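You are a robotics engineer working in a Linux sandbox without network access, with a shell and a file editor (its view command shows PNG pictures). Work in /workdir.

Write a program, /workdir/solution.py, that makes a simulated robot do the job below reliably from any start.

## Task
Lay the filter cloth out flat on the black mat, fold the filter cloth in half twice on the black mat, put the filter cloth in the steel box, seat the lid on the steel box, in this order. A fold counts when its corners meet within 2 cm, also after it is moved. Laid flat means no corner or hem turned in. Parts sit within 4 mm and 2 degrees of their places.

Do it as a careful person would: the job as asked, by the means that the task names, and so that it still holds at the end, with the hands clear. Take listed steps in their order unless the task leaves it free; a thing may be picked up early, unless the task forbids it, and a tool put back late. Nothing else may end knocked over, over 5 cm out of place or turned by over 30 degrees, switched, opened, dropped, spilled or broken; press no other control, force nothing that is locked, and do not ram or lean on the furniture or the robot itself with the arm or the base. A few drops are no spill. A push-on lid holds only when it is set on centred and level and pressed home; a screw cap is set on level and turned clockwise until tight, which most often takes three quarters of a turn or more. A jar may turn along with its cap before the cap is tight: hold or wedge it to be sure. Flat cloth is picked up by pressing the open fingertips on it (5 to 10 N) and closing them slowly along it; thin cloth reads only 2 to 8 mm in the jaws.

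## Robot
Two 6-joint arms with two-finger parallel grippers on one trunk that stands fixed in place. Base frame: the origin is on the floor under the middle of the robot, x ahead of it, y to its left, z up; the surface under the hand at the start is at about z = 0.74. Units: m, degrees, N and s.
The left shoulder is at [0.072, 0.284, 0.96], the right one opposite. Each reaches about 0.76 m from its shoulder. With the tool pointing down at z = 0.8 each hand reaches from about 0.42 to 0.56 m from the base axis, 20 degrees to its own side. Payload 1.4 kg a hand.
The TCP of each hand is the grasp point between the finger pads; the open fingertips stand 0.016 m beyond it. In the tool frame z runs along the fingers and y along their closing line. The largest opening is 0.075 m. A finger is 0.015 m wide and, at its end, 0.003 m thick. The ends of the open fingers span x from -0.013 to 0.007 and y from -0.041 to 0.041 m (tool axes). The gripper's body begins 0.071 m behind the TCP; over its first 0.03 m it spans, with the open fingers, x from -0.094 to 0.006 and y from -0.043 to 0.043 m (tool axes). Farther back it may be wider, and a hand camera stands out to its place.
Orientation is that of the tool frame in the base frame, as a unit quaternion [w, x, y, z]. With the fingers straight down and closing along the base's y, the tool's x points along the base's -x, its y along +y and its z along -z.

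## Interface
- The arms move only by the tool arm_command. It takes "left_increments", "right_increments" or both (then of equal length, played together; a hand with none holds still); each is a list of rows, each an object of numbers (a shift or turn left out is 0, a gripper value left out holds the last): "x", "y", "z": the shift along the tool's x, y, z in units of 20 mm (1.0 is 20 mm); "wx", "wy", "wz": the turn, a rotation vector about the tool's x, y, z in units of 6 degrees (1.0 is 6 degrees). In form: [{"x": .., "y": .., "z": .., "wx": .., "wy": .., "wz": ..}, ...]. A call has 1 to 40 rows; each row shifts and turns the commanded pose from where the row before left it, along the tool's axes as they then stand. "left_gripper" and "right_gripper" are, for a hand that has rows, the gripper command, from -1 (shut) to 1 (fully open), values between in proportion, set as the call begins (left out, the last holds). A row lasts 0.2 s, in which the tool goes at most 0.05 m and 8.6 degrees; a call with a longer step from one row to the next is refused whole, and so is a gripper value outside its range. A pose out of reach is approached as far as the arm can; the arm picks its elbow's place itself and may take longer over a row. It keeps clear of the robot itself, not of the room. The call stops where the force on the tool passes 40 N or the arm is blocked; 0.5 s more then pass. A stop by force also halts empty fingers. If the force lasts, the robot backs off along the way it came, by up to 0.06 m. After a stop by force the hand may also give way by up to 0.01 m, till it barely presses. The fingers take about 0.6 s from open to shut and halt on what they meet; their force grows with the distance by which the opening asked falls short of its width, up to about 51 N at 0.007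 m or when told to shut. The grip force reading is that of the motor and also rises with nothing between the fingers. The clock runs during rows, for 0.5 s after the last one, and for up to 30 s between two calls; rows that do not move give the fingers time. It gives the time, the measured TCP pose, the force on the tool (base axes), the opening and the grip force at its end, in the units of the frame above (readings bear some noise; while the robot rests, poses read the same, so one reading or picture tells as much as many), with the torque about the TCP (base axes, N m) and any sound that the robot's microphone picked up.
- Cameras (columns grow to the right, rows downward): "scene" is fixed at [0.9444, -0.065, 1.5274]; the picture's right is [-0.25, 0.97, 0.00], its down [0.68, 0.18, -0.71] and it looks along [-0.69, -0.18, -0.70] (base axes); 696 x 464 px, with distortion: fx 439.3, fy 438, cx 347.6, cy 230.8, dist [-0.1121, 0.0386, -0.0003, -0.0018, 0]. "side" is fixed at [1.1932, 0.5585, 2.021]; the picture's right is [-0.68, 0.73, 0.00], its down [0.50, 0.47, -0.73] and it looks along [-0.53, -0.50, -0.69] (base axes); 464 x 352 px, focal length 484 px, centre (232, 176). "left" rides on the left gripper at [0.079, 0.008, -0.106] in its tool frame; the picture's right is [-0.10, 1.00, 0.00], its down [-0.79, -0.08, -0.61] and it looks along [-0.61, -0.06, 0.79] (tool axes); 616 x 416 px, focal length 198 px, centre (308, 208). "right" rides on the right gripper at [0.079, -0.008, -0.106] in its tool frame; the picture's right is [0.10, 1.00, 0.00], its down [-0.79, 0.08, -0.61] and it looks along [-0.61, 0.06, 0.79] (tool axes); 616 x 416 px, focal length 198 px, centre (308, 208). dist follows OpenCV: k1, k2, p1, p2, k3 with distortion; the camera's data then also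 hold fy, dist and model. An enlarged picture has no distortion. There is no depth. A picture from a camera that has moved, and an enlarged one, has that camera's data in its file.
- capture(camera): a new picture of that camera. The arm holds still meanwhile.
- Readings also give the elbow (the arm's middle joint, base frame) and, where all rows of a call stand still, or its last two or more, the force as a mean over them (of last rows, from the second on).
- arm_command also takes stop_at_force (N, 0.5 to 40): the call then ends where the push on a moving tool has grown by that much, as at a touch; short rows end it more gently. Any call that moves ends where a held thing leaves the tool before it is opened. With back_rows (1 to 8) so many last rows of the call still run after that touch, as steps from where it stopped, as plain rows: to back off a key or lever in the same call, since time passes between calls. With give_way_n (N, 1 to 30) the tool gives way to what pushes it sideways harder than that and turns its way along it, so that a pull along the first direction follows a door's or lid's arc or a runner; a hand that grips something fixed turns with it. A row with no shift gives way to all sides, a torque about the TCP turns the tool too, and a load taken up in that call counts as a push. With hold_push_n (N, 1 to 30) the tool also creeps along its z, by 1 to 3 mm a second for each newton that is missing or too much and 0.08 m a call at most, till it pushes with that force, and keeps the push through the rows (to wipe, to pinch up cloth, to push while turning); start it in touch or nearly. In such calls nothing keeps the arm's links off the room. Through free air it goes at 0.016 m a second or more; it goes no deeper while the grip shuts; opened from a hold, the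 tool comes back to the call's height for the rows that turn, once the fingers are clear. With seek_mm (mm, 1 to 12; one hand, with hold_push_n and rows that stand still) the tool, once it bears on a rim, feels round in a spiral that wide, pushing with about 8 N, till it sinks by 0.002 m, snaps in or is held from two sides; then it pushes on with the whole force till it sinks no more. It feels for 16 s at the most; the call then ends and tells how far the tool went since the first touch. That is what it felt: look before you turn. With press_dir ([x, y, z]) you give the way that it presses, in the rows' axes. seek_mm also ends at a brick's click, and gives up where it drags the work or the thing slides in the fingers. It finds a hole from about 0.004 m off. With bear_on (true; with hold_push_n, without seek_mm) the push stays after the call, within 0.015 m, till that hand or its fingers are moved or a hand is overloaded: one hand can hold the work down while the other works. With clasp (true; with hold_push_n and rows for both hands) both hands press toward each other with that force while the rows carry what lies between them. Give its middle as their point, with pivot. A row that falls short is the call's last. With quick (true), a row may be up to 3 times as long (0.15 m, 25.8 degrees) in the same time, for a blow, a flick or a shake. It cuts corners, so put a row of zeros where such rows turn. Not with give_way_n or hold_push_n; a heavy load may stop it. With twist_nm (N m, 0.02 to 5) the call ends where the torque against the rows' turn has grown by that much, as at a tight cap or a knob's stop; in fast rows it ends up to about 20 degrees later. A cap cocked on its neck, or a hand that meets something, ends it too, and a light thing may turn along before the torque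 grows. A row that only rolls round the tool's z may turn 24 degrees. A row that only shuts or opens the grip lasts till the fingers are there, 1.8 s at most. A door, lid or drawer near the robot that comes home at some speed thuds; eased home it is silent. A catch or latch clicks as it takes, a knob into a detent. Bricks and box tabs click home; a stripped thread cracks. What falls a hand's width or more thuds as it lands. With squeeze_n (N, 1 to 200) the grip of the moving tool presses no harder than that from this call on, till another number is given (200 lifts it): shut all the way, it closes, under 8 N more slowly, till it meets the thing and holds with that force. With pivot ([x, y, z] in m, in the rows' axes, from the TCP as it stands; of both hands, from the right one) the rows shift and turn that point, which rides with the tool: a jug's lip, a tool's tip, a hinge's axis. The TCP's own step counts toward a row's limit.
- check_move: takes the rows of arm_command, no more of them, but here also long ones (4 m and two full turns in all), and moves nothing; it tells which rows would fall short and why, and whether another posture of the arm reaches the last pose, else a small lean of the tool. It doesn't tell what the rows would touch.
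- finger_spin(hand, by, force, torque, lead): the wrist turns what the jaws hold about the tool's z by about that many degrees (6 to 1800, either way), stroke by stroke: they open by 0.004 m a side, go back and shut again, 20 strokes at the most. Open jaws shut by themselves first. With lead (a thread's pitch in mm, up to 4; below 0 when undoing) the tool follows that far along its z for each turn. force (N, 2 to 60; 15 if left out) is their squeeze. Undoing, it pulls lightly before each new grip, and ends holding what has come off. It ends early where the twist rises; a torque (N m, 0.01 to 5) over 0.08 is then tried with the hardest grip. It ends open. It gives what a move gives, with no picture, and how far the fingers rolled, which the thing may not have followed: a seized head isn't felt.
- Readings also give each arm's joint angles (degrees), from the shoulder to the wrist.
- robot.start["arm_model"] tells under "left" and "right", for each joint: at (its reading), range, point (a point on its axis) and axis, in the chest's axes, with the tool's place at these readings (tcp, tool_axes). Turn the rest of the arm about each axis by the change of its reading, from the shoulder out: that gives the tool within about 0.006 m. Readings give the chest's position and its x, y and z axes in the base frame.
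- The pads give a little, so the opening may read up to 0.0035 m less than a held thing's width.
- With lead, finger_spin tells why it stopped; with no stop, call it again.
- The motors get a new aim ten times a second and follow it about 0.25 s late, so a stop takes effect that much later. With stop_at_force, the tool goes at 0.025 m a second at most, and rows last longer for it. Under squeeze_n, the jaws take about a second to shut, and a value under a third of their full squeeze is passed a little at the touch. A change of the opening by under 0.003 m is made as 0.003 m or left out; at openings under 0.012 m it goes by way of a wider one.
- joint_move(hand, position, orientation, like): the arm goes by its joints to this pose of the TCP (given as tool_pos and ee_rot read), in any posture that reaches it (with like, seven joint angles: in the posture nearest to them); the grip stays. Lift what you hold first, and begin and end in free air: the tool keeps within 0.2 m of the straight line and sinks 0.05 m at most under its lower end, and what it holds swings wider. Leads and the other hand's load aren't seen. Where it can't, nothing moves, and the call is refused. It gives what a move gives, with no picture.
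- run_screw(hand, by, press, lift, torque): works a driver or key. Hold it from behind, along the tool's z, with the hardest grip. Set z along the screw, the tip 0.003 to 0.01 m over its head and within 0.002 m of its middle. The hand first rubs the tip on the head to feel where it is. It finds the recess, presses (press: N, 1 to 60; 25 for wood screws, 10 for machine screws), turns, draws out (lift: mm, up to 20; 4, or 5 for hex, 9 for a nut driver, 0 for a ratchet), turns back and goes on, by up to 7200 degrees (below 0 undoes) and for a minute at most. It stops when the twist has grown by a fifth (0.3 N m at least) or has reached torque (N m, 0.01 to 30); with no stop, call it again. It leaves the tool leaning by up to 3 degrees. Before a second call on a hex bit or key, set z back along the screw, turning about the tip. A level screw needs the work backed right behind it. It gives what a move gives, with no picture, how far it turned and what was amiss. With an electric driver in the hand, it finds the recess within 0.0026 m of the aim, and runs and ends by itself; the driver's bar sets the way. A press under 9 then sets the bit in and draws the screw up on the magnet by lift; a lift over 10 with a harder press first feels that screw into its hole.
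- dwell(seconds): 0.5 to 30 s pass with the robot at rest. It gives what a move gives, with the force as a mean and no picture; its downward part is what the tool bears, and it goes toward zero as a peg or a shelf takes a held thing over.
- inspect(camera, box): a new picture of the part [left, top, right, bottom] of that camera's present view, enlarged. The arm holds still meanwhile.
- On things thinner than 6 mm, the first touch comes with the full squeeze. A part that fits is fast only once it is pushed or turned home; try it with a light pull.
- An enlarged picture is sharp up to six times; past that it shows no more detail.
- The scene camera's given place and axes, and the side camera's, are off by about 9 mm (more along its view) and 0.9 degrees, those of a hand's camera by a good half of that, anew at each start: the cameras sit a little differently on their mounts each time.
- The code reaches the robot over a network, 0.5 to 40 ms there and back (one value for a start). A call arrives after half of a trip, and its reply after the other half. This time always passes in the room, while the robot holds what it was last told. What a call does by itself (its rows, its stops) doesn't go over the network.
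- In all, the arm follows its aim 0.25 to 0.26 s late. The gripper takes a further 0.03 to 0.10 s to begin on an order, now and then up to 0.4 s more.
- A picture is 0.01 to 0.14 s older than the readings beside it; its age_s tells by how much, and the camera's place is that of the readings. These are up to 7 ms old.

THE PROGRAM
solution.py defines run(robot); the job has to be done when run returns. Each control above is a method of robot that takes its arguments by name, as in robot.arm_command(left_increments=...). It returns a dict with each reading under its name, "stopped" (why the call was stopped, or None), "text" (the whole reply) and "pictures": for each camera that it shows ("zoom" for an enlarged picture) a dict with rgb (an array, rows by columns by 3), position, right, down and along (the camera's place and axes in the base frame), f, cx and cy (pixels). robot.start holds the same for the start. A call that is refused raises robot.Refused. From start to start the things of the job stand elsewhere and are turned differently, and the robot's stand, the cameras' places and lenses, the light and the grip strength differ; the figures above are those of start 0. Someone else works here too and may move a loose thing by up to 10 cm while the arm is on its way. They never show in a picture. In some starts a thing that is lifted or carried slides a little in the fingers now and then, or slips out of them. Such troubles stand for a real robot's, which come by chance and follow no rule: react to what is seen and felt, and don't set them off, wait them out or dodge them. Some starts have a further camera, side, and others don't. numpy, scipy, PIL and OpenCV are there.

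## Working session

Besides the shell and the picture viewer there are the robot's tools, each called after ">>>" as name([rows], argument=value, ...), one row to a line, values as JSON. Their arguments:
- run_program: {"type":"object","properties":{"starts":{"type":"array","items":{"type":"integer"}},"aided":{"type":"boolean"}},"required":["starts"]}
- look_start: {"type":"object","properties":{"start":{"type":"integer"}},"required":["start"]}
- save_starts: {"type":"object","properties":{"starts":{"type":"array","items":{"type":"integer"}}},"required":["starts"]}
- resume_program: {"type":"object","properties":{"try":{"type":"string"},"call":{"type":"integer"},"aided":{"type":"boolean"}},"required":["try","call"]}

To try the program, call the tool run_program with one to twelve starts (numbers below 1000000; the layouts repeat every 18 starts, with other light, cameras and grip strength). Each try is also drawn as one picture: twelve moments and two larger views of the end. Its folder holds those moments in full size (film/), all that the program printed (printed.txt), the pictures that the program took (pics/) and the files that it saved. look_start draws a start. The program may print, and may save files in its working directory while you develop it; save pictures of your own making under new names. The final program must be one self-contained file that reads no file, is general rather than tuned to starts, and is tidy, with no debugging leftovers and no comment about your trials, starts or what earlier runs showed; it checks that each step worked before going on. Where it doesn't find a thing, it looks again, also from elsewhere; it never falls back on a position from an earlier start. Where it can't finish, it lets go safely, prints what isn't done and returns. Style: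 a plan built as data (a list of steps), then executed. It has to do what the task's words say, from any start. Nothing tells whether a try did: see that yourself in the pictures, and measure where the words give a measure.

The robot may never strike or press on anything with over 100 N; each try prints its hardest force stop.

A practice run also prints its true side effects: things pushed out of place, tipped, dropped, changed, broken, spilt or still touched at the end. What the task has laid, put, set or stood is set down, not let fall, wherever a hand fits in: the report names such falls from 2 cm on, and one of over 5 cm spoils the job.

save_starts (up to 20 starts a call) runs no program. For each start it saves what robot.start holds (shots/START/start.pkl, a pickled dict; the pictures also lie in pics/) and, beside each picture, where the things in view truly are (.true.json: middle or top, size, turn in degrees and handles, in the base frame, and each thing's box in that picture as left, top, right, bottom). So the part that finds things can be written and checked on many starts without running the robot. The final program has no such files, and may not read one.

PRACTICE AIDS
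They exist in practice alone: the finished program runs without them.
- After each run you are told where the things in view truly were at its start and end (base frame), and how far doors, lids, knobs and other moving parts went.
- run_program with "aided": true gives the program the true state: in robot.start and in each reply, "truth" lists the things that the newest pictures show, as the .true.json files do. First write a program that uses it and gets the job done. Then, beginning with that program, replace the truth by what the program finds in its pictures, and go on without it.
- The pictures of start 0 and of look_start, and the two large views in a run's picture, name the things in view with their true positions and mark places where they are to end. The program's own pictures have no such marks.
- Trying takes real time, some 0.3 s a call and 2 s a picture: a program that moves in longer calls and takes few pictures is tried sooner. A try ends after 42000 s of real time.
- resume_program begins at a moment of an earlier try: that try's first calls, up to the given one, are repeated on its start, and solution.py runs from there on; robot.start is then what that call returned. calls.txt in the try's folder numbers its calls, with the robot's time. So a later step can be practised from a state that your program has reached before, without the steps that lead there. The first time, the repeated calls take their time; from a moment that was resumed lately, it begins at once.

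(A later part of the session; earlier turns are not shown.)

```bash
cd /workdir && sed -n '/#### lay its corners flat 4/,/half 2/p' runs/055_start230/notes.txt | cut -c1-260 | tail -22; echo; sed -n '/snap end FLAP/,/#### spread/p' runs/055_start229/notes.txt | cut -c1-260;  grep -a -B8 "row 3 steps" runs/055_start225/notes.txt | cut -c1-220; grep -a "shape" runs/055*/notes.txt | cut -c1-120
```

```text
[267 270s]    held TipScoop r sw0 op34 st1.3 ld0 sl0.85 | w21 z17 pinch 24 tool [[2, 0, -8]]
[269 273s]    mended r w19 z22 pinch 24 tool [[1, 0, -10]]
[273 276s]   snap before_shovel pic272 [[176, -150, 1], [186, 172, 1], [-130, 185, 8], [-135, -127, 8]] D [312, 312, 316, 322, 439, 454] tips [-174, 560, 302] [-128, -121, 90] w [179, 179]
[283 288s] == area 0.1044 open 0.990 top 0.754 [[164, -158, 1], [176, 160, 1], [-140, 174, 8], [-149, -140, 12]] D [314, 314, 316, 318, 442, 450]
[283 288s] quad sides [324, 321, 327, 322] bulge [6, 2, 4, 3] blunt [7, 5, 3, 14] angle [94, 89, 90, 86]
[287 288s]    TIP 284 4 [-144, 169] [705, -709] own 2 in -0.4 z 8.0 blunt 7.0 [3, 3, 2, 0]
[291 288s]    TIP 288 4 [179, 161] [-757, -653] own 1 in 3.0 z 1.0 blunt 4.6 [4, 8, 4, 1]
[295 288s]    TIP 292 4 [164, -160] [-672, 740] own 0 in 1.4 z 1.0 blunt 3.1 [2, 2, 1, 1]
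[299 288s]    TIP 296 4 [-163, -152] [732, 682] own 3 in 18.4 z 12.0 blunt 14.3 [9, 10, 5]
[299 288s] quad sides [324, 321, 327, 322] bulge [6, 2, 4, 3] blunt [7, 5, 3, 14] angle [94, 89, 90, 86]
[299 288s] shape [328, 328] fill 2.065
[299 288s] quad sides [324, 321, 327, 322] bulge [6, 2, 4, 3] blunt [7, 5, 3, 14] angle [94, 89, 90, 86]
[299 288s] #### fold the cloth in half 1
[299 288s] PRINT fold the cloth in half: the line is out of reach
[306 294s] == area 0.1044 open 0.990 top 0.754 [[164, -158, 1], [176, 160, 1], [-140, 174, 8], [-149, -140, 12]] D [314, 314, 316, 318, 442, 450]
[306 294s] shape [328, 328] fill 2.065
[306 294s] quad sides [324, 321, 326, 322] bulge [6, 2, 5, 3] blunt [7, 4, 3, 14] angle [93, 90, 90, 87]
[310 294s]    TIP 307 4 [-144, 169] [707, -707] own 2 in -0.1 z 8.0 blunt 7.2 [2, 3, 2, 0]
[314 294s]    TIP 311 4 [179, 160] [-758, -652] own 1 in 2.9 z 1.0 blunt 3.9 [6, 8, 5, 1]
[318 294s]    TIP 315 4 [164, -160] [-671, 741] own 0 in 1.5 z 1.0 blunt 3.2 [2, 2, 1, 1]
[322 294s]    TIP 319 4 [-162, -152] [729, 684] own 3 in 18.1 z 12.0 blunt 14.0 [9, 10, 5]
[322 294s] #### fold the cloth in half 2

[304 343s]   snap end FLAP [[13, -5, 26], [16, 1, 28], [6, -5, 13], [-1, 0, 1]] tips [11, -13, 20] [16, -129, 16]
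[313 351s] == area 0.0259 open 0.270 top 0.759 [[-183, -50, 10], [-178, -54, 13], [-186, -40, 9], [-192, -43, 1]] D [7, 10, 10, 15, 17, 21]
[313 351s] shape [162, 175] fill 1.024
[313 351s] shape [162, 175] fill 0.512
[313 351s] shape [162, 175] fill 0.512
[313 351s] #### spread the cloth out 6
[92 114s] taut 0.338 flips [np.False_, np.False_] [-6, -13]
[95 119s]    laid l w27 z13 pinch 30 tool [[4, 0, -13]] r w25 z11 pinch 23 tool [[75, -16, -7]]
[98 123s] anchor left True
[105 126s] == area 0.0587 open 0.590 top 0.765 [[-151, -213, 17], [57, 30, 1], [-196, 198, 19], [-45, -54, 2]] D [132, 192, 294, 304, 320, 413]
[105 126s] #### spread the cloth out 3
[105 126s] hem cost 5.068
[111 142s]  miss [3, -6] [0, -2]
[111 142s] press l [58. 31.] in -153 face -63 tilt 28 z1 off 3,-6 F8 step 1.3 | press r [-152. -214.] in 145 face 55 tilt 48 z23 off -0,-2 F8 step 1.3 |
[114 144s] PRINT spread the cloth out: row 3 steps farther than a row can; nothing moved
runs/055_start223/notes.txt:[208 231s] shape [327, 330] fill 2.098
runs/055_start223/notes.txt:[265 309s] shape [164, 328] fill 1.010
runs/055_start223/notes.txt:[265 309s] shape [164, 328] fill 2.020
runs/055_start223/notes.txt:[265 309s] shape [164, 328] fill 1.010
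runs/055_start223/notes.txt:[302 349s] shape [162, 164] fill 0.999
runs/055_start223/notes.txt:[302 349s] shape [162, 164] fill 0.999
runs/055_start224/notes.txt:[290 286s] shape [325, 325] fill 2.025
runs/055_start224/notes.txt:[352 366s] shape [162, 328] fill 1.019
runs/055_start224/notes.txt:[352 366s] shape [162, 328] fill 2.039
runs/055_start224/notes.txt:[352 366s] shape [162, 328] fill 1.019
runs/055_start224/notes.txt:[424 447s] shape [162, 164] fill 0.967
runs/055_start224/notes.txt:[424 447s] shape [162, 164] fill 0.967
runs/055_start225/notes.txt:[199 238s] shape [325, 327] fill 2.051
runs/055_start225/notes.txt:[258 316s] shape [163, 327] fill 1.012
runs/055_start225/notes.txt:[258 316s] shape [163, 327] fill 2.024
runs/055_start225/notes.txt:[258 316s] shape [163, 327] fill 1.012
runs/055_start225/notes.txt:[300 357s] shape [164, 167] fill 1.004
runs/055_start225/notes.txt:[300 357s] shape [164, 167] fill 1.004
runs/055_start226/notes.txt:[176 177s] shape [327, 329] fill 2.098
runs/055_start226/notes.txt:[241 264s] shape [156, 330] fill 0.990
runs/055_start226/notes.txt:[241 264s] shape [156, 330] fill 1.980
runs/055_start226/notes.txt:[241 264s] shape [156, 330] fill 0.990
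runs/055_start226/notes.txt:[274 303s] shape [161, 165] fill 1.013
runs/055_start226/notes.txt:[274 303s] shape [161, 165] fill 1.013
runs/055_start227/notes.txt:[224 245s] shape [323, 328] fill 2.037
runs/055_start227/notes.txt:[289 328s] shape [164, 328] fill 1.028
runs/055_start227/notes.txt:[289 328s] shape [164, 328] fill 2.056
runs/055_start227/notes.txt:[289 328s] shape [164, 328] fill 1.028
runs/055_start227/notes.txt:[331 372s] shape [162, 165] fill 1.009
runs/055_start227/notes.txt:[331 372s] shape [162, 165] fill 1.009
runs/055_start228/notes.txt:[376 338s] shape [327, 330] fill 2.085
runs/055_start228/notes.txt:[438 420s] shape [165, 328] fill 1.033
runs/055_start228/notes.txt:[438 420s] shape [165, 328] fill 2.065
runs/055_start228/notes.txt:[438 420s] shape [165, 328] fill 1.033
runs/055_start228/notes.txt:[479 463s] shape [162, 163] fill 1.005
runs/055_start228/notes.txt:[479 463s] shape [162, 163] fill 1.005
runs/055_start229/notes.txt:[215 232s] shape [327, 328] fill 2.100
runs/055_start229/notes.txt:[268 305s] shape [165, 327] fill 1.036
runs/055_start229/notes.txt:[268 305s] shape [165, 327] fill 2.072
runs/055_start229/notes.txt:[268 305s] shape [165, 327] fill 1.036
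runs/055_start229/notes.txt:[313 351s] shape [162, 175] fill 1.024
runs/055_start229/notes.txt:[313 351s] shape [162, 175] fill 0.512
runs/055_start229/notes.txt:[313 351s] shape [162, 175] fill 0.512
runs/055_start230/notes.txt:[299 288s] shape [328, 328] fill 2.065
runs/055_start230/notes.txt:[306 294s] shape [328, 328] fill 2.065
runs/055_start230/notes.txt:[329 298s] shape [328, 328] fill 2.065
runs/055_start231/notes.txt:[122 130s] shape [324, 328] fill 2.064
runs/055_start231/notes.txt:[176 202s] shape [158, 327] fill 0.988
runs/055_start231/notes.txt:[176 202s] shape [158, 327] fill 1.975
runs/055_start231/notes.txt:[176 202s] shape [158, 327] fill 0.988
runs/055_start231/notes.txt:[217 241s] shape [160, 160] fill 0.973
runs/055_start231/notes.txt:[217 241s] shape [160, 160] fill 0.973
runs/055_start232/notes.txt:[111 144s] shape [327, 328] fill 2.091
runs/055_start232/notes.txt:[168 224s] shape [166, 329] fill 1.004
runs/055_start232/notes.txt:[168 224s] shape [166, 329] fill 2.008
runs/055_start232/notes.txt:[168 224s] shape [166, 329] fill 1.004
runs/055_start232/notes.txt:[201 261s] shape [163, 174] fill 1.020
runs/055_start232/notes.txt:[201 261s] shape [163, 174] fill 1.020
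runs/055_start233/notes.txt:[471 494s] shape [326, 326] fill 2.069
runs/055_start233/notes.txt:[528 571s] shape [161, 326] fill 1.010
runs/055_start233/notes.txt:[528 571s] shape [161, 326] fill 2.019
runs/055_start233/notes.txt:[528 571s] shape [161, 326] fill 1.010
runs/055_start233/notes.txt:[570 619s] shape [157, 157] fill 0.923
runs/055_start233/notes.txt:[570 619s] shape [157, 157] fill 0.923
runs/055_start235/notes.txt:[175 180s] shape [327, 327] fill 2.070
runs/055_start235/notes.txt:[238 264s] shape [163, 329] fill 1.019
runs/055_start235/notes.txt:[238 264s] shape [163, 329] fill 2.038
runs/055_start235/notes.txt:[238 264s] shape [163, 329] fill 1.019
runs/055_start235/notes.txt:[283 310s] shape [157, 168] fill 0.963
runs/055_start235/notes.txt:[283 310s] shape [157, 168] fill 0.963
```

```bash
cd /workdir && wc -l src/* && cat src/h_cloth_steps*
```

```text
   150 src/a_geometry.py
   181 src/b_pictures.py
   167 src/c_survey.py
   380 src/d_motion.py
    53 src/e_setup.py
   188 src/f_cloth_vision.py
   173 src/f_steel_vision.py
   347 src/g_cloth_hands.py
   497 src/h_cloth_steps.py
    65 src/i_box.py
   248 src/j_lid.py
   104 src/y_job.py
    11 src/z_run.py
  2564 total


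# ---------------------------------------------------------------- spreading

LAYING = ((0.3, 0.295, 85, -35), (0.2, 0.19, 70, -5), (0.11, 0.09, 45, 20), (0.05, 0.035, 20, 40), (0, 0.014, 0, 50))
STRAIGHTENING = ((0.008, 0.035, 20), (0.045, 0.075, 40), (0.09, 0.085, 40), (0.048, 0.072, 40), (0.016, 0.036, 40),
                 (0.007, 0.022, 40))
MOST_MENDS = 2
SHOVELLING = ((0.03, 0.04, -30), (0.03, 0.004, -30), (-0.03, 0.004, -30), (-0.04, 0.03, -30))


class Site:
    """Where the cloth is to lie: its middle, and the way that leads from its near hem to its far one."""

    def __init__(self, middle, ahead):
        self.middle, self.ahead, self.left = np.array(middle), direction(ahead), left_of(direction(ahead))

    def xy(self, ahead, left=0.0):
        return self.middle + ahead * self.ahead + left * self.left


def choose_site(rig):
    between = (rig.left.foot + rig.right.foot)[:2] / 2
    near, rightmost = (between[0] + 0.245, 0.012) if between[0] > -0.45 else (-0.205, 0.025)
    site = Site((near + CLOTH_SIDE / 2, np.clip(between[1], rightmost, 0.03)), 0.0)
    for hand in rig.hands:
        corner = at(site.xy(-CLOTH_SIDE / 2, side_of(hand) * CLOTH_SIDE / 2), 0.014)
        if not any(hand.can_take(hand.joints(corner, grip_axes(hand.outward(corner), tilt)), 0.01) for tilt in rad([0, 20, 40])):
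            raise Failed(f'the {hand.name} hand cannot get at its side of the mat')
    return site


class Hold:
    """A corner in the jaws, and how the hand must turn to lay the cloth ahead of it on the site."""

    def __init__(self, scoop, toward, site):
        self.scoop, self.hand, self.hem = scoop, scoop.hand, scoop.hem(toward)
        self.yaw = heading(toward) - self.hem + wrap(heading(-side_of(self.hand) * site.left) - heading(toward))
        self.flips = direction(heading(scoop.bisector) + self.yaw) @ site.ahead < 0

    def joints(self, tip, share, steep, bend, guess):
        """For the cloth turned so far to the site, falling away ahead so steeply and bent so at the fingertips."""
        over, bend = (np.pi - steep, -bend) if self.flips else (steep, bend)
        yaw = share * self.yaw
        return self.hand.reach(tip, self.scoop.carrying(self.hem, yaw, over, bend), guess,
                               np.r_[direction(self.hem + yaw), 0])

    def strain(self, site):
        """How far the wrist would fall short of keeping the hem untwisted."""
        lying = self.scoop.facing + self.yaw - self.flips * side_of(self.hand) * np.pi / 2
        hanging = lying + side_of(self.hand) * np.pi / 4
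        rolls = [facing - self.hand.outward(site.xy(ahead, side_of(self.hand) * 0.14))
                 for facing, ahead in ((hanging, 0.2), (lying, -0.15))]
        return sum((max(abs(roll) - rad(112), 0) / rad(60)) ** 2 for roll in rolls)


def best_pair(job, corners, limit):
    """The cheapest scoops of two corners, by the left hand and the right, that keep the arms apart."""
    def cost(hold):
        return hold.scoop.cost + min(hold.strain(job.site), 2.5) + 2 * (nearly_open and not hold.flips)

    nearly_open = job.cloth.area > 0.7 * CLOTH_SIDE ** 2
    choices = [[(cost(Hold(s, other.xy - corner.xy, job.site)), s) for s in scoop_options(hand, corner)]
               for hand, corner, other in zip(job.rig.hands, corners, corners[::-1])]
    pairs = sorted(((a + b, s, t) for a, s in choices[0] for b, t in choices[1]), key=lambda pair: pair[0])
    return next(((cost, [s, t]) for cost, s, t in pairs if cost < limit and gap_between(s.balls, t.balls) > 0.03),
                (np.inf, None))


def shunning(corner, shunned):
    return sum(cost for xy, cost in shunned if norm(corner.xy - xy) < 0.03)


def choose_hem(job):
    """Scoops for the two pointed places of the outline that most likely span a whole hem."""
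    def corner_cost(corner):
        return min(corner.doubt, 12) / 4 + min(corner.blunt / 0.012, 1) + shunning(corner, job.shunned)

    outline = job.cloth
    pairs = [(corner_cost(a) + corner_cost(b) + abs(norm(a.xy - b.xy) - CLOTH_SIDE + 0.01) / 0.04
              + min(outline.bulge(a.xy, b.xy) / 0.03, 2), a, b)
             for a, b in permutations(outline.corners, 2)
             if norm(a.xy - b.xy) > 0.18 and unit(a.xy - b.xy) @ job.site.left > -0.35]
    best = (np.inf, None)
    for cost, *corners in sorted(pairs, key=lambda pair: pair[0]):
        extra, scoops = best_pair(job, corners, 2 * (best[0] - cost)) if cost < best[0] else (0, None)
        if scoops:
            best = (cost + extra / 2, scoops)
    note('hem cost', float(best[0]))
    return best[1]


def choose_corner(rig, outline, shunned):
    """A scoop, by the left hand if it can, of the place of the outline that is most likely a corner."""
    options = [(min(corner.doubt, 30) / 3 + scoop.cost + 4 * (hand is rig.right) + 2 * shunning(corner, shunned), scoop)
               for corner in outline.corners for hand in rig.hands for scoop in scoop_options(hand, corner)[:1]]
    return [min(options, key=lambda option: option[0])[1]] if options else None


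def trail_out(rig, site, hand):
    """Hang the cloth by one corner and trail it over the mat, which brings its other corners out."""
    side = side_of(hand)
    start, end = site.xy(0.14, 0.02 - 0.17 * side), site.xy(-0.11, 0.03 + 0.16 * side)
    facing = hand.outward(site.middle)
    rise = [upright(hand, at((hand.tip[:2] + start) / 2, 0.28)), upright(hand, at(start, 0.46), facing)]
    fall = [upright(hand, at(start + share * (end - start), height), facing)
            for share, height in ((0.14, 0.39), (0.8, 0.09), (1, 0.012))]
    if rig.line({hand: rise}, speed=0.25) and rig.line({hand: fall}, speed=0.18):
        let_go(rig, [hand], 0.03)


def hang_and_lay(rig, site, scoops):
    """Lift the cloth by two places, draw it taut, and lay it out toward the robot; how the hands hold it."""
    left, right = rig.hands
    holds = [Hold(s, t.xy - s.xy, site) for s, t in (scoops, scoops[::-1])]
    middle, across = (left.tip + right.tip)[:2] / 2, (left.tip - right.tip)[:2]
    swing, span = wrap(heading(site.left) - heading(across)), norm(across)
    front = max(0.01 - CLOTH_SIDE / 2, 0.033 - MAT_HALF[0] - site.middle @ site.ahead)
    top = site.xy(front + 0.34)

    def lead(stops, **options):
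        routes = {hand: [hand.q] for hand in rig.hands}
        for xy, width, height, share, steep, bend in stops:
            way = direction(heading(across) + share * swing)
            for hold in holds:
                tip = at(xy + side_of(hold.hand) * width / 2 * way, height)
                routes[hold.hand].append(hold.joints(tip, share, steep(hold), bend(hold), routes[hold.hand][-1]))
        if not rig.line({hand: route[1:] for hand, route in routes.items()}, **options):
            raise Failed('a corner was lost on the way')

    def rising(share):
        return (lambda hold: np.pi / 2 * (2 - share if hold.flips else share),
                lambda hold: (1 - share) * np.pi / 2 * (-1 if hold.flips else 1) - share * rad(45))

    def fixed(steep, bend):
        return lambda hold: rad(steep), lambda hold: rad(bend)

    lead([(middle + share ** 2 * (top - middle), max(0.96 * span, share * 0.2), 0.02 + 0.32 * share ** 0.7, share,
           *rising(share ** 0.6)) for share in (0.1, 0.25, 0.5, 0.75, 1)], speed=0.22)
    for _ in range(8):
        span = norm(left.tip - right.tip)
        lead([(top, span + 0.03, 0.34, 1, *rising(1))], speed=0.05)
        if norm(left.tip - right.tip) < span + 0.018:
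            break
    span = norm(left.tip - right.tip)
    note('taut', float(span), 'flips', [h.flips for h in holds], [round(np.degrees(h.yaw)) for h in holds])
    aside = np.array([max(-0.13 - site.xy(front)[0], 0.02), 0.035]) * (span > CLOTH_SIDE + 0.035)
    lead([(site.xy(front + ahead) + aside * (1 - ahead / 0.3), span + 0.008, height, 1, *fixed(steep, bend))
          for ahead, height, steep, bend in LAYING], speed=0.16)
    stage('laid', scoops)
    return holds


def flaw(outline, site):
    """How far the outline is from the whole square lying on the mat; under 1, no hem is turned in."""
    if outline.area < 0.8 * CLOTH_SIDE ** 2:
        return np.inf
    quad = outline.quad(site.ahead)
    sides = [(a.xy, b.xy, 0.028 + 1.3 * max(a.blunt, b.blunt)) for a, b in zip(quad, quad[1:] + quad[:1])]
    note('quad', 'sides', np.array([norm(a - b) for a, b, _ in sides]), 'bulge', np.array([outline.bulge(*side) for side in sides]), 'blunt', np.array([c.blunt for c in quad]), 'angle', [round(np.degrees(c.angle)) for c in quad])
    return max([(1 - outline.area / CLOTH_SIDE ** 2) / 0.04]
               + [max(c.blunt / 0.042, (np.abs(c.xy) - MAT_HALF).max() / 0.02) for c in quad]
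               + [max((CLOTH_SIDE - norm(a - b)) / 0.016, outline.bulge(a, b, skip) / 0.012) for a, b, skip in sides])


def missing_tip(job, corner):
    """How much of the corner's tip is missing, judged by how wide it ends in enlarged pictures."""
    rig, spot, missing = job.rig, [at(corner.xy + 0.025 * corner.inward)], []
    for view in [rig.zoom(view, spot, 0.065) for view in job.views if view.camera in HANDS] + rig.fixed_views(spot, 0.065):
        points = cloth_outline([view]).points - corner.xy
        points = points[norm(points, axis=1) < 0.035]
        if len(points) > 30:
            depth, aside = points @ corner.inward, points @ left_of(corner.inward)
            missing.append(np.mean([np.ptp(aside[depth < depth.min() + cut]) / 2 - cut for cut in (0.002, 0.004, 0.006)]))
    stage_tip(job, corner, missing)
    return np.median(missing) if missing and corner.blunt < 0.016 else corner.blunt


def mends(job, corner):
    return sum(norm(corner.xy - xy) < 0.06 for xy in job.mended)


def turned_tips(job):
    """The corners of the open cloth whose tips stand up or are turned in, the near ones first."""
    if job.tips is None:
        quad = job.cloth.quad(job.site.ahead)
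        missing = [missing_tip(job, corner) for corner in quad]
        short = [max(part, corner.blunt - 0.005) for corner, part in zip(quad, missing)]
        slack = 0.0007 * job.tries[flatten_tips]
        job.tips = [quad[k] for k in (0, 3, 1, 2)
                    if missing[k] > 0.0072 + slack or k in (0, 3) and not mends(job, quad[k]) and short[k] > 0.0052 + slack]
    return job.tips


def lies_open(job):
    return flaw(job.cloth, job.site) < min(0.8 + 0.05 * job.tries[spread_cloth], 1.3)


def lies_flat(job):
    return lies_open(job) and not turned_tips(job)


def lay_by(job, scoops):
    """Take the cloth by these two places and lay it out; whether it could be taken."""
    rig, site = job.rig, job.site
    if not take(rig, scoops, 0.035):
        return False
    doubled = [hold for hold in hang_and_lay(rig, site, scoops) if hold.hand.width > DOUBLED]
    job.mended, job.shovelled = MOST_MENDS * [hold.hand.tip[:2] for hold in doubled if not hold.flips], False
    job.shunned = [(hand.tip[:2], 1.0) for hand in rig.hands]
    let_go(rig, rig.hands)
    return True


def spread_cloth(job):
    """One round of spreading: lay the cloth out by a hem or, where none shows, trail it out by a corner."""
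    rig, site, outline = job.rig, job.site, job.cloth
    if not len(outline.points):
        raise Failed('the cloth is not in view')
    heap = outline.area < 0.035 and np.ptp(outline.points, axis=0).max() < 0.27 or outline.middle[1] > 0.2
    stuck = job.lays >= 3 and outline.area < 0.9 * CLOTH_SIDE ** 2
    scoops = not heap and not stuck and choose_hem(job) or choose_corner(rig, outline, job.shunned)
    if not scoops or job.misses >= 3:
        hand, job.shunned, job.lays, job.misses = pinch_anywhere(rig, outline), [], 0, 0
        return hand and trail_out(rig, site, hand)
    if len(scoops) == 2 and lay_by(job, scoops):
        job.lays, job.misses = job.lays + 1, 0
    elif len(scoops) == 1 and take(rig, scoops, 0.035):
        trail_out(rig, site, scoops[0].hand)
        job.shunned, job.lays, job.misses = [], 0, 0
    else:
        job.shunned, job.misses = job.shunned + [(scoop.xy, 3.0) for scoop in scoops], job.misses + 1


def straighten_tip(job, corner):
    """Scoop up a tip that is turned up and in, let the cloth's weight bend it back, and lay it down again."""
    rig = job.rig
    options = [scoop for hand in rig.hands for scoop in scoop_options(hand, corner, kind=TipScoop)]
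    scoop = min(options, key=lambda scoop: scoop.cost, default=None)
    job.mended.append(corner.xy)
    if not scoop or not take(rig, [scoop], 0.025):
        raise Failed('the tip cannot be taken')
    doubled = scoop.hand.width > DOUBLED
    rig.line({scoop.hand: scoop.lifting(STRAIGHTENING)}, speed=0.12)
    stage('mended', [scoop])
    let_go(rig, [scoop.hand])
    if doubled and not job.shovelled:
        job.shovelled = True
        stage_snap('before shovel', scoop.hand)
        rig.line({scoop.hand: scoop.lifting(SHOVELLING)}, speed=0.07, openings={scoop.hand: 0.0})


def turn_over(job):
    """Lay the open cloth out anew by its far corners."""
    scoops = best_pair(job, job.cloth.quad(job.site.ahead)[1:3], np.inf)[1] or choose_hem(job)
    if not scoops or not lay_by(job, scoops):
        raise Failed('the cloth cannot be turned over')


def flatten_tips(job):
    """Straighten a near tip; one that is far or tucked under is got at by turning the cloth over."""
    for corner in turned_tips(job):
        near = (corner.xy - job.cloth.middle) @ job.site.ahead < 0
        if near and mends(job, corner) < MOST_MENDS:
            return straighten_tip(job, corner)
    return turn_over(job)


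# ---------------------------------------------------------------- folding

End = namedtuple('End', 'xy inward')
HANG_HEIGHT = 0.178
SAGGING = np.array([1, 1.06])
TRAILING = ((0.255, 0.164, -5, 45), (0.23, 0.148, -5, 42), (0.175, 0.135, -5, 40), (0.12, 0.113, -5, 40),
            (0.072, 0.08, -5, 45), (0.025, 0.03, 0, 48), (0, 0.012, 0, 50))


def line_ends(job, along):
    """The two ends of the printed line that halves the cloth and runs about that way, the one behind first."""
    along, middle = job.cloth.squared(along), cv2.minAreaRect(np.float32(job.cloth.points))[0]
    half = np.ptp(job.cloth.points @ along) / 2
    places = [printed_line(job.views, middle - half * way, way, (0.02, 0.06), LAYER, 0.025) for way in (along, -along)]
    if any(xy is None for xy in places):
        raise Failed('the line to fold on does not show')
    along = unit(places[1] - places[0])
    return [End(job.cloth.crossing(xy, along), way) for xy, way in zip(places, (along, -along))]


def line_pinch(hand, end, ahead, tilt):
    """A pinch of this end of the line, the fingers pointing ahead by this tilt at least; or None."""
    options = scoop_options(hand, end, 1, (tilt,), (0,), LinePinch)
    return next((pinch for pinch in options if direction(pinch.facing) @ ahead > 0), None)


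def lead_line(rig, grips, way, stops, speed):
    """Lead the pinches through stops that give each its place, its height and how far it points against the way."""
    routes = {grip.hand: [grip.hand.q] for grip in grips}
    for stop in stops:
        for grip, (xy, height, trailing) in zip(grips, stop):
            axes = tipped(way, rad(trailing)) @ about_z(wrap(heading(way) - heading(grip.inward), np.pi)) @ grip.axes
            routes[grip.hand].append(grip.hand.reach(at(xy, height), axes, routes[grip.hand][-1], np.r_[left_of(way), 0]))
    went = rig.line({hand: route[1:] for hand, route in routes.items()}, speed)
    if not went and len(stops) > 1 or min(hand.width for hand in routes) < HOLDING:
        raise Failed('the cloth was lost on the way')


def folding_place(job):
    """Where the middle of the cloth is to lie once folded: ahead between the arms, and clear of the box."""
    site, between = job.site, (job.rig.left.foot + job.rig.right.foot)[:2] / 2
    clear = np.clip(0.333 - (between - job.box.middle) @ site.left, 0, 0.05)
    return site.xy(-0.003, (between - site.middle) @ site.left + clear)


def line_grips(job):
    """The side that the cloth is best laid down toward, and the near and the far pinch for that."""
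    rig, ahead, place = job.rig, job.site.ahead, folding_place(job)
    near_end, far_end = line_ends(job, ahead)
    plans = []
    for hand in rig.hands:
        grips = [line_pinch(rig.other(hand), near_end, ahead, 6), line_pinch(hand, far_end, ahead, 36)]
        cost = norm(far_end.xy - hand.foot[:2]) + 2 * norm(place - hand.foot[:2]) - 10 * limp_side(job, side_of(hand))
        plans += [(cost, side_of(hand), grips)] if all(grips) else []
    if not plans:
        raise Failed('the line is out of reach')
    return min(plans, key=lambda plan: plan[0])[1:]


def limp_side(job, side):
    """Whether the near corner on this side lies on the limp diagonal, whose tips are the easier to get under."""
    return side * sum(twill(view, job.cloth, job.site.ahead) for view in job.views if view.camera not in HANDS) <= 0


def lies_ready(job):
    """Whether the cloth lies flat, and so that the first fold can bring a limp corner lowest."""
    if not lies_flat(job):
        return False
    with suppress(Failed):
        return job.tries[turn_over] >= 2 or limp_side(job, line_grips(job)[0])
    return True


def draw_even(rig, hand, place):
    """Draw the top layer toward the fold here, as it comes to lie too far out where the fingers stood upright."""
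    for stroke in scoop_options(hand, place, 2, (0,), (0,), Stroke)[:1]:
        rig.travel({hand: stroke.pose(0.04)})
        stage_stroke(stroke)
        touch_down(rig, [stroke])
        stroke.draw(rig, 0.007)


def fold_once(job):
    """Lift the cloth by its middle line, so that both halves hang from it, and lay them down on one side."""
    rig, ahead, (side, (near, far)) = job.rig, job.site.ahead, line_grips(job)
    grips, way, job.hem_side, job.setbacks = [near, far], side * job.site.left, -side, 0
    note('  limp', limp_side(job, 1), stage_limpness(job) > 0, 'hem', job.hem_side, 'plans', 1)
    if not take(rig, [far], 0.015):
        raise Failed('the line cannot be taken')
    lead_line(rig, [far], way, [[(far.pinch, 0.02, 40)]], 0.1)
    if not take(rig, [near], 0.015):
        raise Failed('the line cannot be taken')
    start = np.array([near.pinch, far.pinch])
    end = folding_place(job) + CLOTH_SIDE / 4 * way
    halves = np.outer([-0.5, 0.5], ahead)
    top = end - TRAILING[0][0] * way + norm(start[1] - start[0]) * halves
    lead_line(rig, grips, way, [zip(start + share * (top - start), rise * HANG_HEIGHT * SAGGING, (-12, 42))
                                for share, rise in ((0.05, 0.4), (0.25, 0.8), (0.5, 1), (0.9, 1))], 0.16)
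    lead_line(rig, grips, way, [zip(top + 0.02 * halves, TRAILING[0][1] * SAGGING, TRAILING[0][2:])], 0.05)
    span = (far.hand.tip - near.hand.tip)[:2] @ ahead + 0.004
    note('  span', np.array([norm(start[1] - start[0]), span]))
    stage('hanging', grips, 0.17)
    lead_line(rig, grips, way, [zip(end - back * way + span * halves, height * SAGGING, trailing)
                                for back, height, *trailing in TRAILING[1:]], 0.12)
    stage('laid', grips, 0.17)
    spot = near.hand.tip[:2] + 0.02 * ahead - 0.045 * way
    let_go(rig, rig.hands)
    draw_even(rig, near.hand, End(spot, way))


FOLD_INSETS = {True: np.array([0.020, 0.0135]), False: np.array([0.026, 0.0235])}
FOLD_GAUGES = {True: (0.04, 0.0063), False: (0.115, 0.0073)}
FLAP_LINE_INSET = 0.0615
FOLD_ARC = ((0.045, 0.075), (0.12, 0.21), (0.3, 0.35), (0.5, 0.39), (0.68, 0.33), (0.83, 0.2), (0.95, 0.06), (1, 0))


def fold_route(scoop, other, end, arc=FOLD_ARC):
    """Joint angles that carry a scooped corner over to this place, and how badly the arm manages that."""
    hand, hem = scoop.hand, scoop.hem(other.xy - scoop.xy)
    along = direction(hem)
    start = scoop.pinch - 0.004 * scoop.inward
    route, strain = [scoop.q], 0.0
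    for share, rise in arc:
        tip = at(start + share * (end - start), 0.015 + rise * norm(end - start))
        over = np.pi - 2 * np.arctan2(rise, share)
        relief = turn([0, scoop.tilt * (0.35 * np.sin(over) + 0.3 * over / np.pi), 0])
        axes = scoop.carrying(hem, 0, over, np.pi / 2 - over * 135 / 180) @ relief
        route.append(hand.reach(tip, axes, route[-1], np.r_[along, 0]))
        place, actual = hand.pose(route[-1])
        strain = max(strain, norm(place - tip) / 0.002 + norm((axes.T - actual.T) @ np.r_[along, 0]) / 0.3)
    return route[1:], strain + norm(turn_vector(axes.T @ actual)) / rad(30)


def plan_fold(rig, corners, goals):
    """The cost and the scoops, by the left hand and the right, that best carry the corners onto the goals."""
    choices = []
    for hand, corner, other, goal in zip(rig.hands, corners, corners[::-1], goals):
        choices.append([])
        for scoop in scoop_options(hand, corner, 2, (0, 24), (0,)) or scoop_options(hand, corner, 2):
            route, strain = fold_route(scoop, other, goal, FOLD_ARC[1::2])
            stops = np.array([scoop.pose(HOVER), scoop.q] + route)
            between = interp1d(range(len(stops)), stops, axis=0)(np.linspace(0, len(stops) - 1, 2 * len(stops) - 1))
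            choices[-1].append((scoop.cost + strain, scoop, [hand.balls(q) for q in between]))
    plans = [(a + b + max(0.03 - min(map(gap_between, left_balls, right_balls)), 0) / 0.005, [s, t])
             for a, s, left_balls in choices[0] for b, t, right_balls in choices[1]]
    return min(plans, key=lambda plan: plan[0], default=(np.inf, None))


def folded_corners(job):
    """The corners of the folded cloth, near-left, far-left, far-right and near-right, with the ways into them."""
    ahead = job.cloth.squared(job.site.ahead)
    return [End(corner.xy, -unit(a * ahead + b * left_of(ahead)))
            for corner, (a, b) in zip(job.cloth.quad(ahead), QUADRANTS)]


def fold_excess(job, folded, corner, ahead, hand):
    """How much too far ahead the fold lies on this hand's side; None if that does not show."""
    inset, short = FOLD_GAUGES[side_of(hand) == job.hem_side]
    near = corner - inset * job.hem_side * left_of(ahead)
    middle = (job.cloth.crossing(near, ahead) + job.cloth.crossing(near + CLOTH_SIDE * ahead, ahead)) / 2
    excess = (folded.crossing(middle, ahead) - middle) @ ahead + short if len(folded.points) else np.inf
    return excess if -0.016 < excess < 0.027 else None


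def draw_flap_home(job, corner, ahead):
    """Draw the flap, laid a little short, on until the fold halves the cloth and the printed lines are in line."""
    rig, outward = job.rig, job.hem_side * left_of(ahead)
    for first in (True, False):
        views = rig.fixed_views([at(corner + 0.08 * (ahead - outward))], 0.15)
        excess = [fold_excess(job, cloth_outline(views), corner, ahead, hand) for hand in rig.hands]
        pulls = np.clip([0.01 * first if part is None else 1.6 * part for part in excess], 0, 0.025)
        line = printed_line(views, corner + 0.04 * ahead - 0.066 * outward, ahead, (0, 0.08), 0.008, 0.016)
        off = 0.0 if line is None or not first else (line - corner) @ outward + FLAP_LINE_INSET
        aside = -np.clip(off, -0.008, 0.008) * (abs(off) > 0.004)
        stage_flap(job, corner, ahead, excess, line, pulls, aside)
        if pulls.max() < 0.003 and not aside:
            break
        poses = [hand.pose(hand.goal) for hand in rig.hands]
        rig.line({hand: [hand.reach(tip + np.r_[aside * outward - pull * ahead, 0], axes, hand.goal)]
                  for hand, (tip, axes), pull in zip(rig.hands, poses, pulls)}, speed=0.03)
        rig.settle(rig.hands)


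def fold_again(job):
    """Scoop up the two far corners and carry them over onto the near ones."""
    rig, ahead = job.rig, job.cloth.squared(job.site.ahead)
    near_left, far_left, far_right, near_right = folded_corners(job)
    goals = [corner.xy + FOLD_INSETS[side == job.hem_side] @ [ahead, -side * left_of(ahead)]
             for corner, side in ((near_left, 1), (near_right, -1))]
    cost, scoops = plan_fold(rig, (far_left, far_right), goals)
    note('fold plan', float(cost), *goals)
    if not scoops:
        raise Failed('the corners are out of reach')
    loose = scoops[job.hem_side < 0]
    loose.thinnest = DOUBLED
    if not take(rig, scoops, 0.02):
        raise Failed('the corners cannot be taken')
    routes = {s.hand: fold_route(s, t, goal)[0] for s, t, goal in zip(scoops, scoops[::-1], goals)}
    lifted = rig.line({hand: route[:2] for hand, route in routes.items()}, speed=0.12)
    if not lifted or left_behind(rig, loose, 0.13):
        lay_back(rig, scoops)
        raise Spoilt('a layer was left behind')
    if not rig.line({hand: route[2:] for hand, route in routes.items()}, speed=0.12):
        raise Spoilt('a corner was lost on the way')
    rig.settle(rig.hands)
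    draw_flap_home(job, (near_left if job.hem_side > 0 else near_right).xy, ahead)
    stage_flap(job, (near_left if job.hem_side > 0 else near_right).xy, ahead)
    let_go(rig, rig.hands)


def has_shape(outline, short, long):
    """Whether the outline fills a rectangle with these sides; a flap that is off makes it wider or leaves it gaps."""
    if not len(outline.points):
        return False
    sides = sorted(cv2.minAreaRect(np.float32(outline.points))[1])
    note('shape', np.array(sides), 'fill', outline.area / (short * long))
    return sides[0] < short + 0.012 and sides[1] < 1.04 * long + 0.009 and outline.area > 0.84 * short * long


def on_mat(outline):
    return (np.abs(outline.middle) < MAT_HALF).all()


def folded_once(job):
    return job.setbacks < 3 and has_shape(job.cloth, CLOTH_SIDE / 2, CLOTH_SIDE) and on_mat(job.cloth)


def folded_twice(job):
    return job.setbacks < 3 and has_shape(job.cloth, CLOTH_SIDE / 2, CLOTH_SIDE / 2) and on_mat(job.cloth)
```

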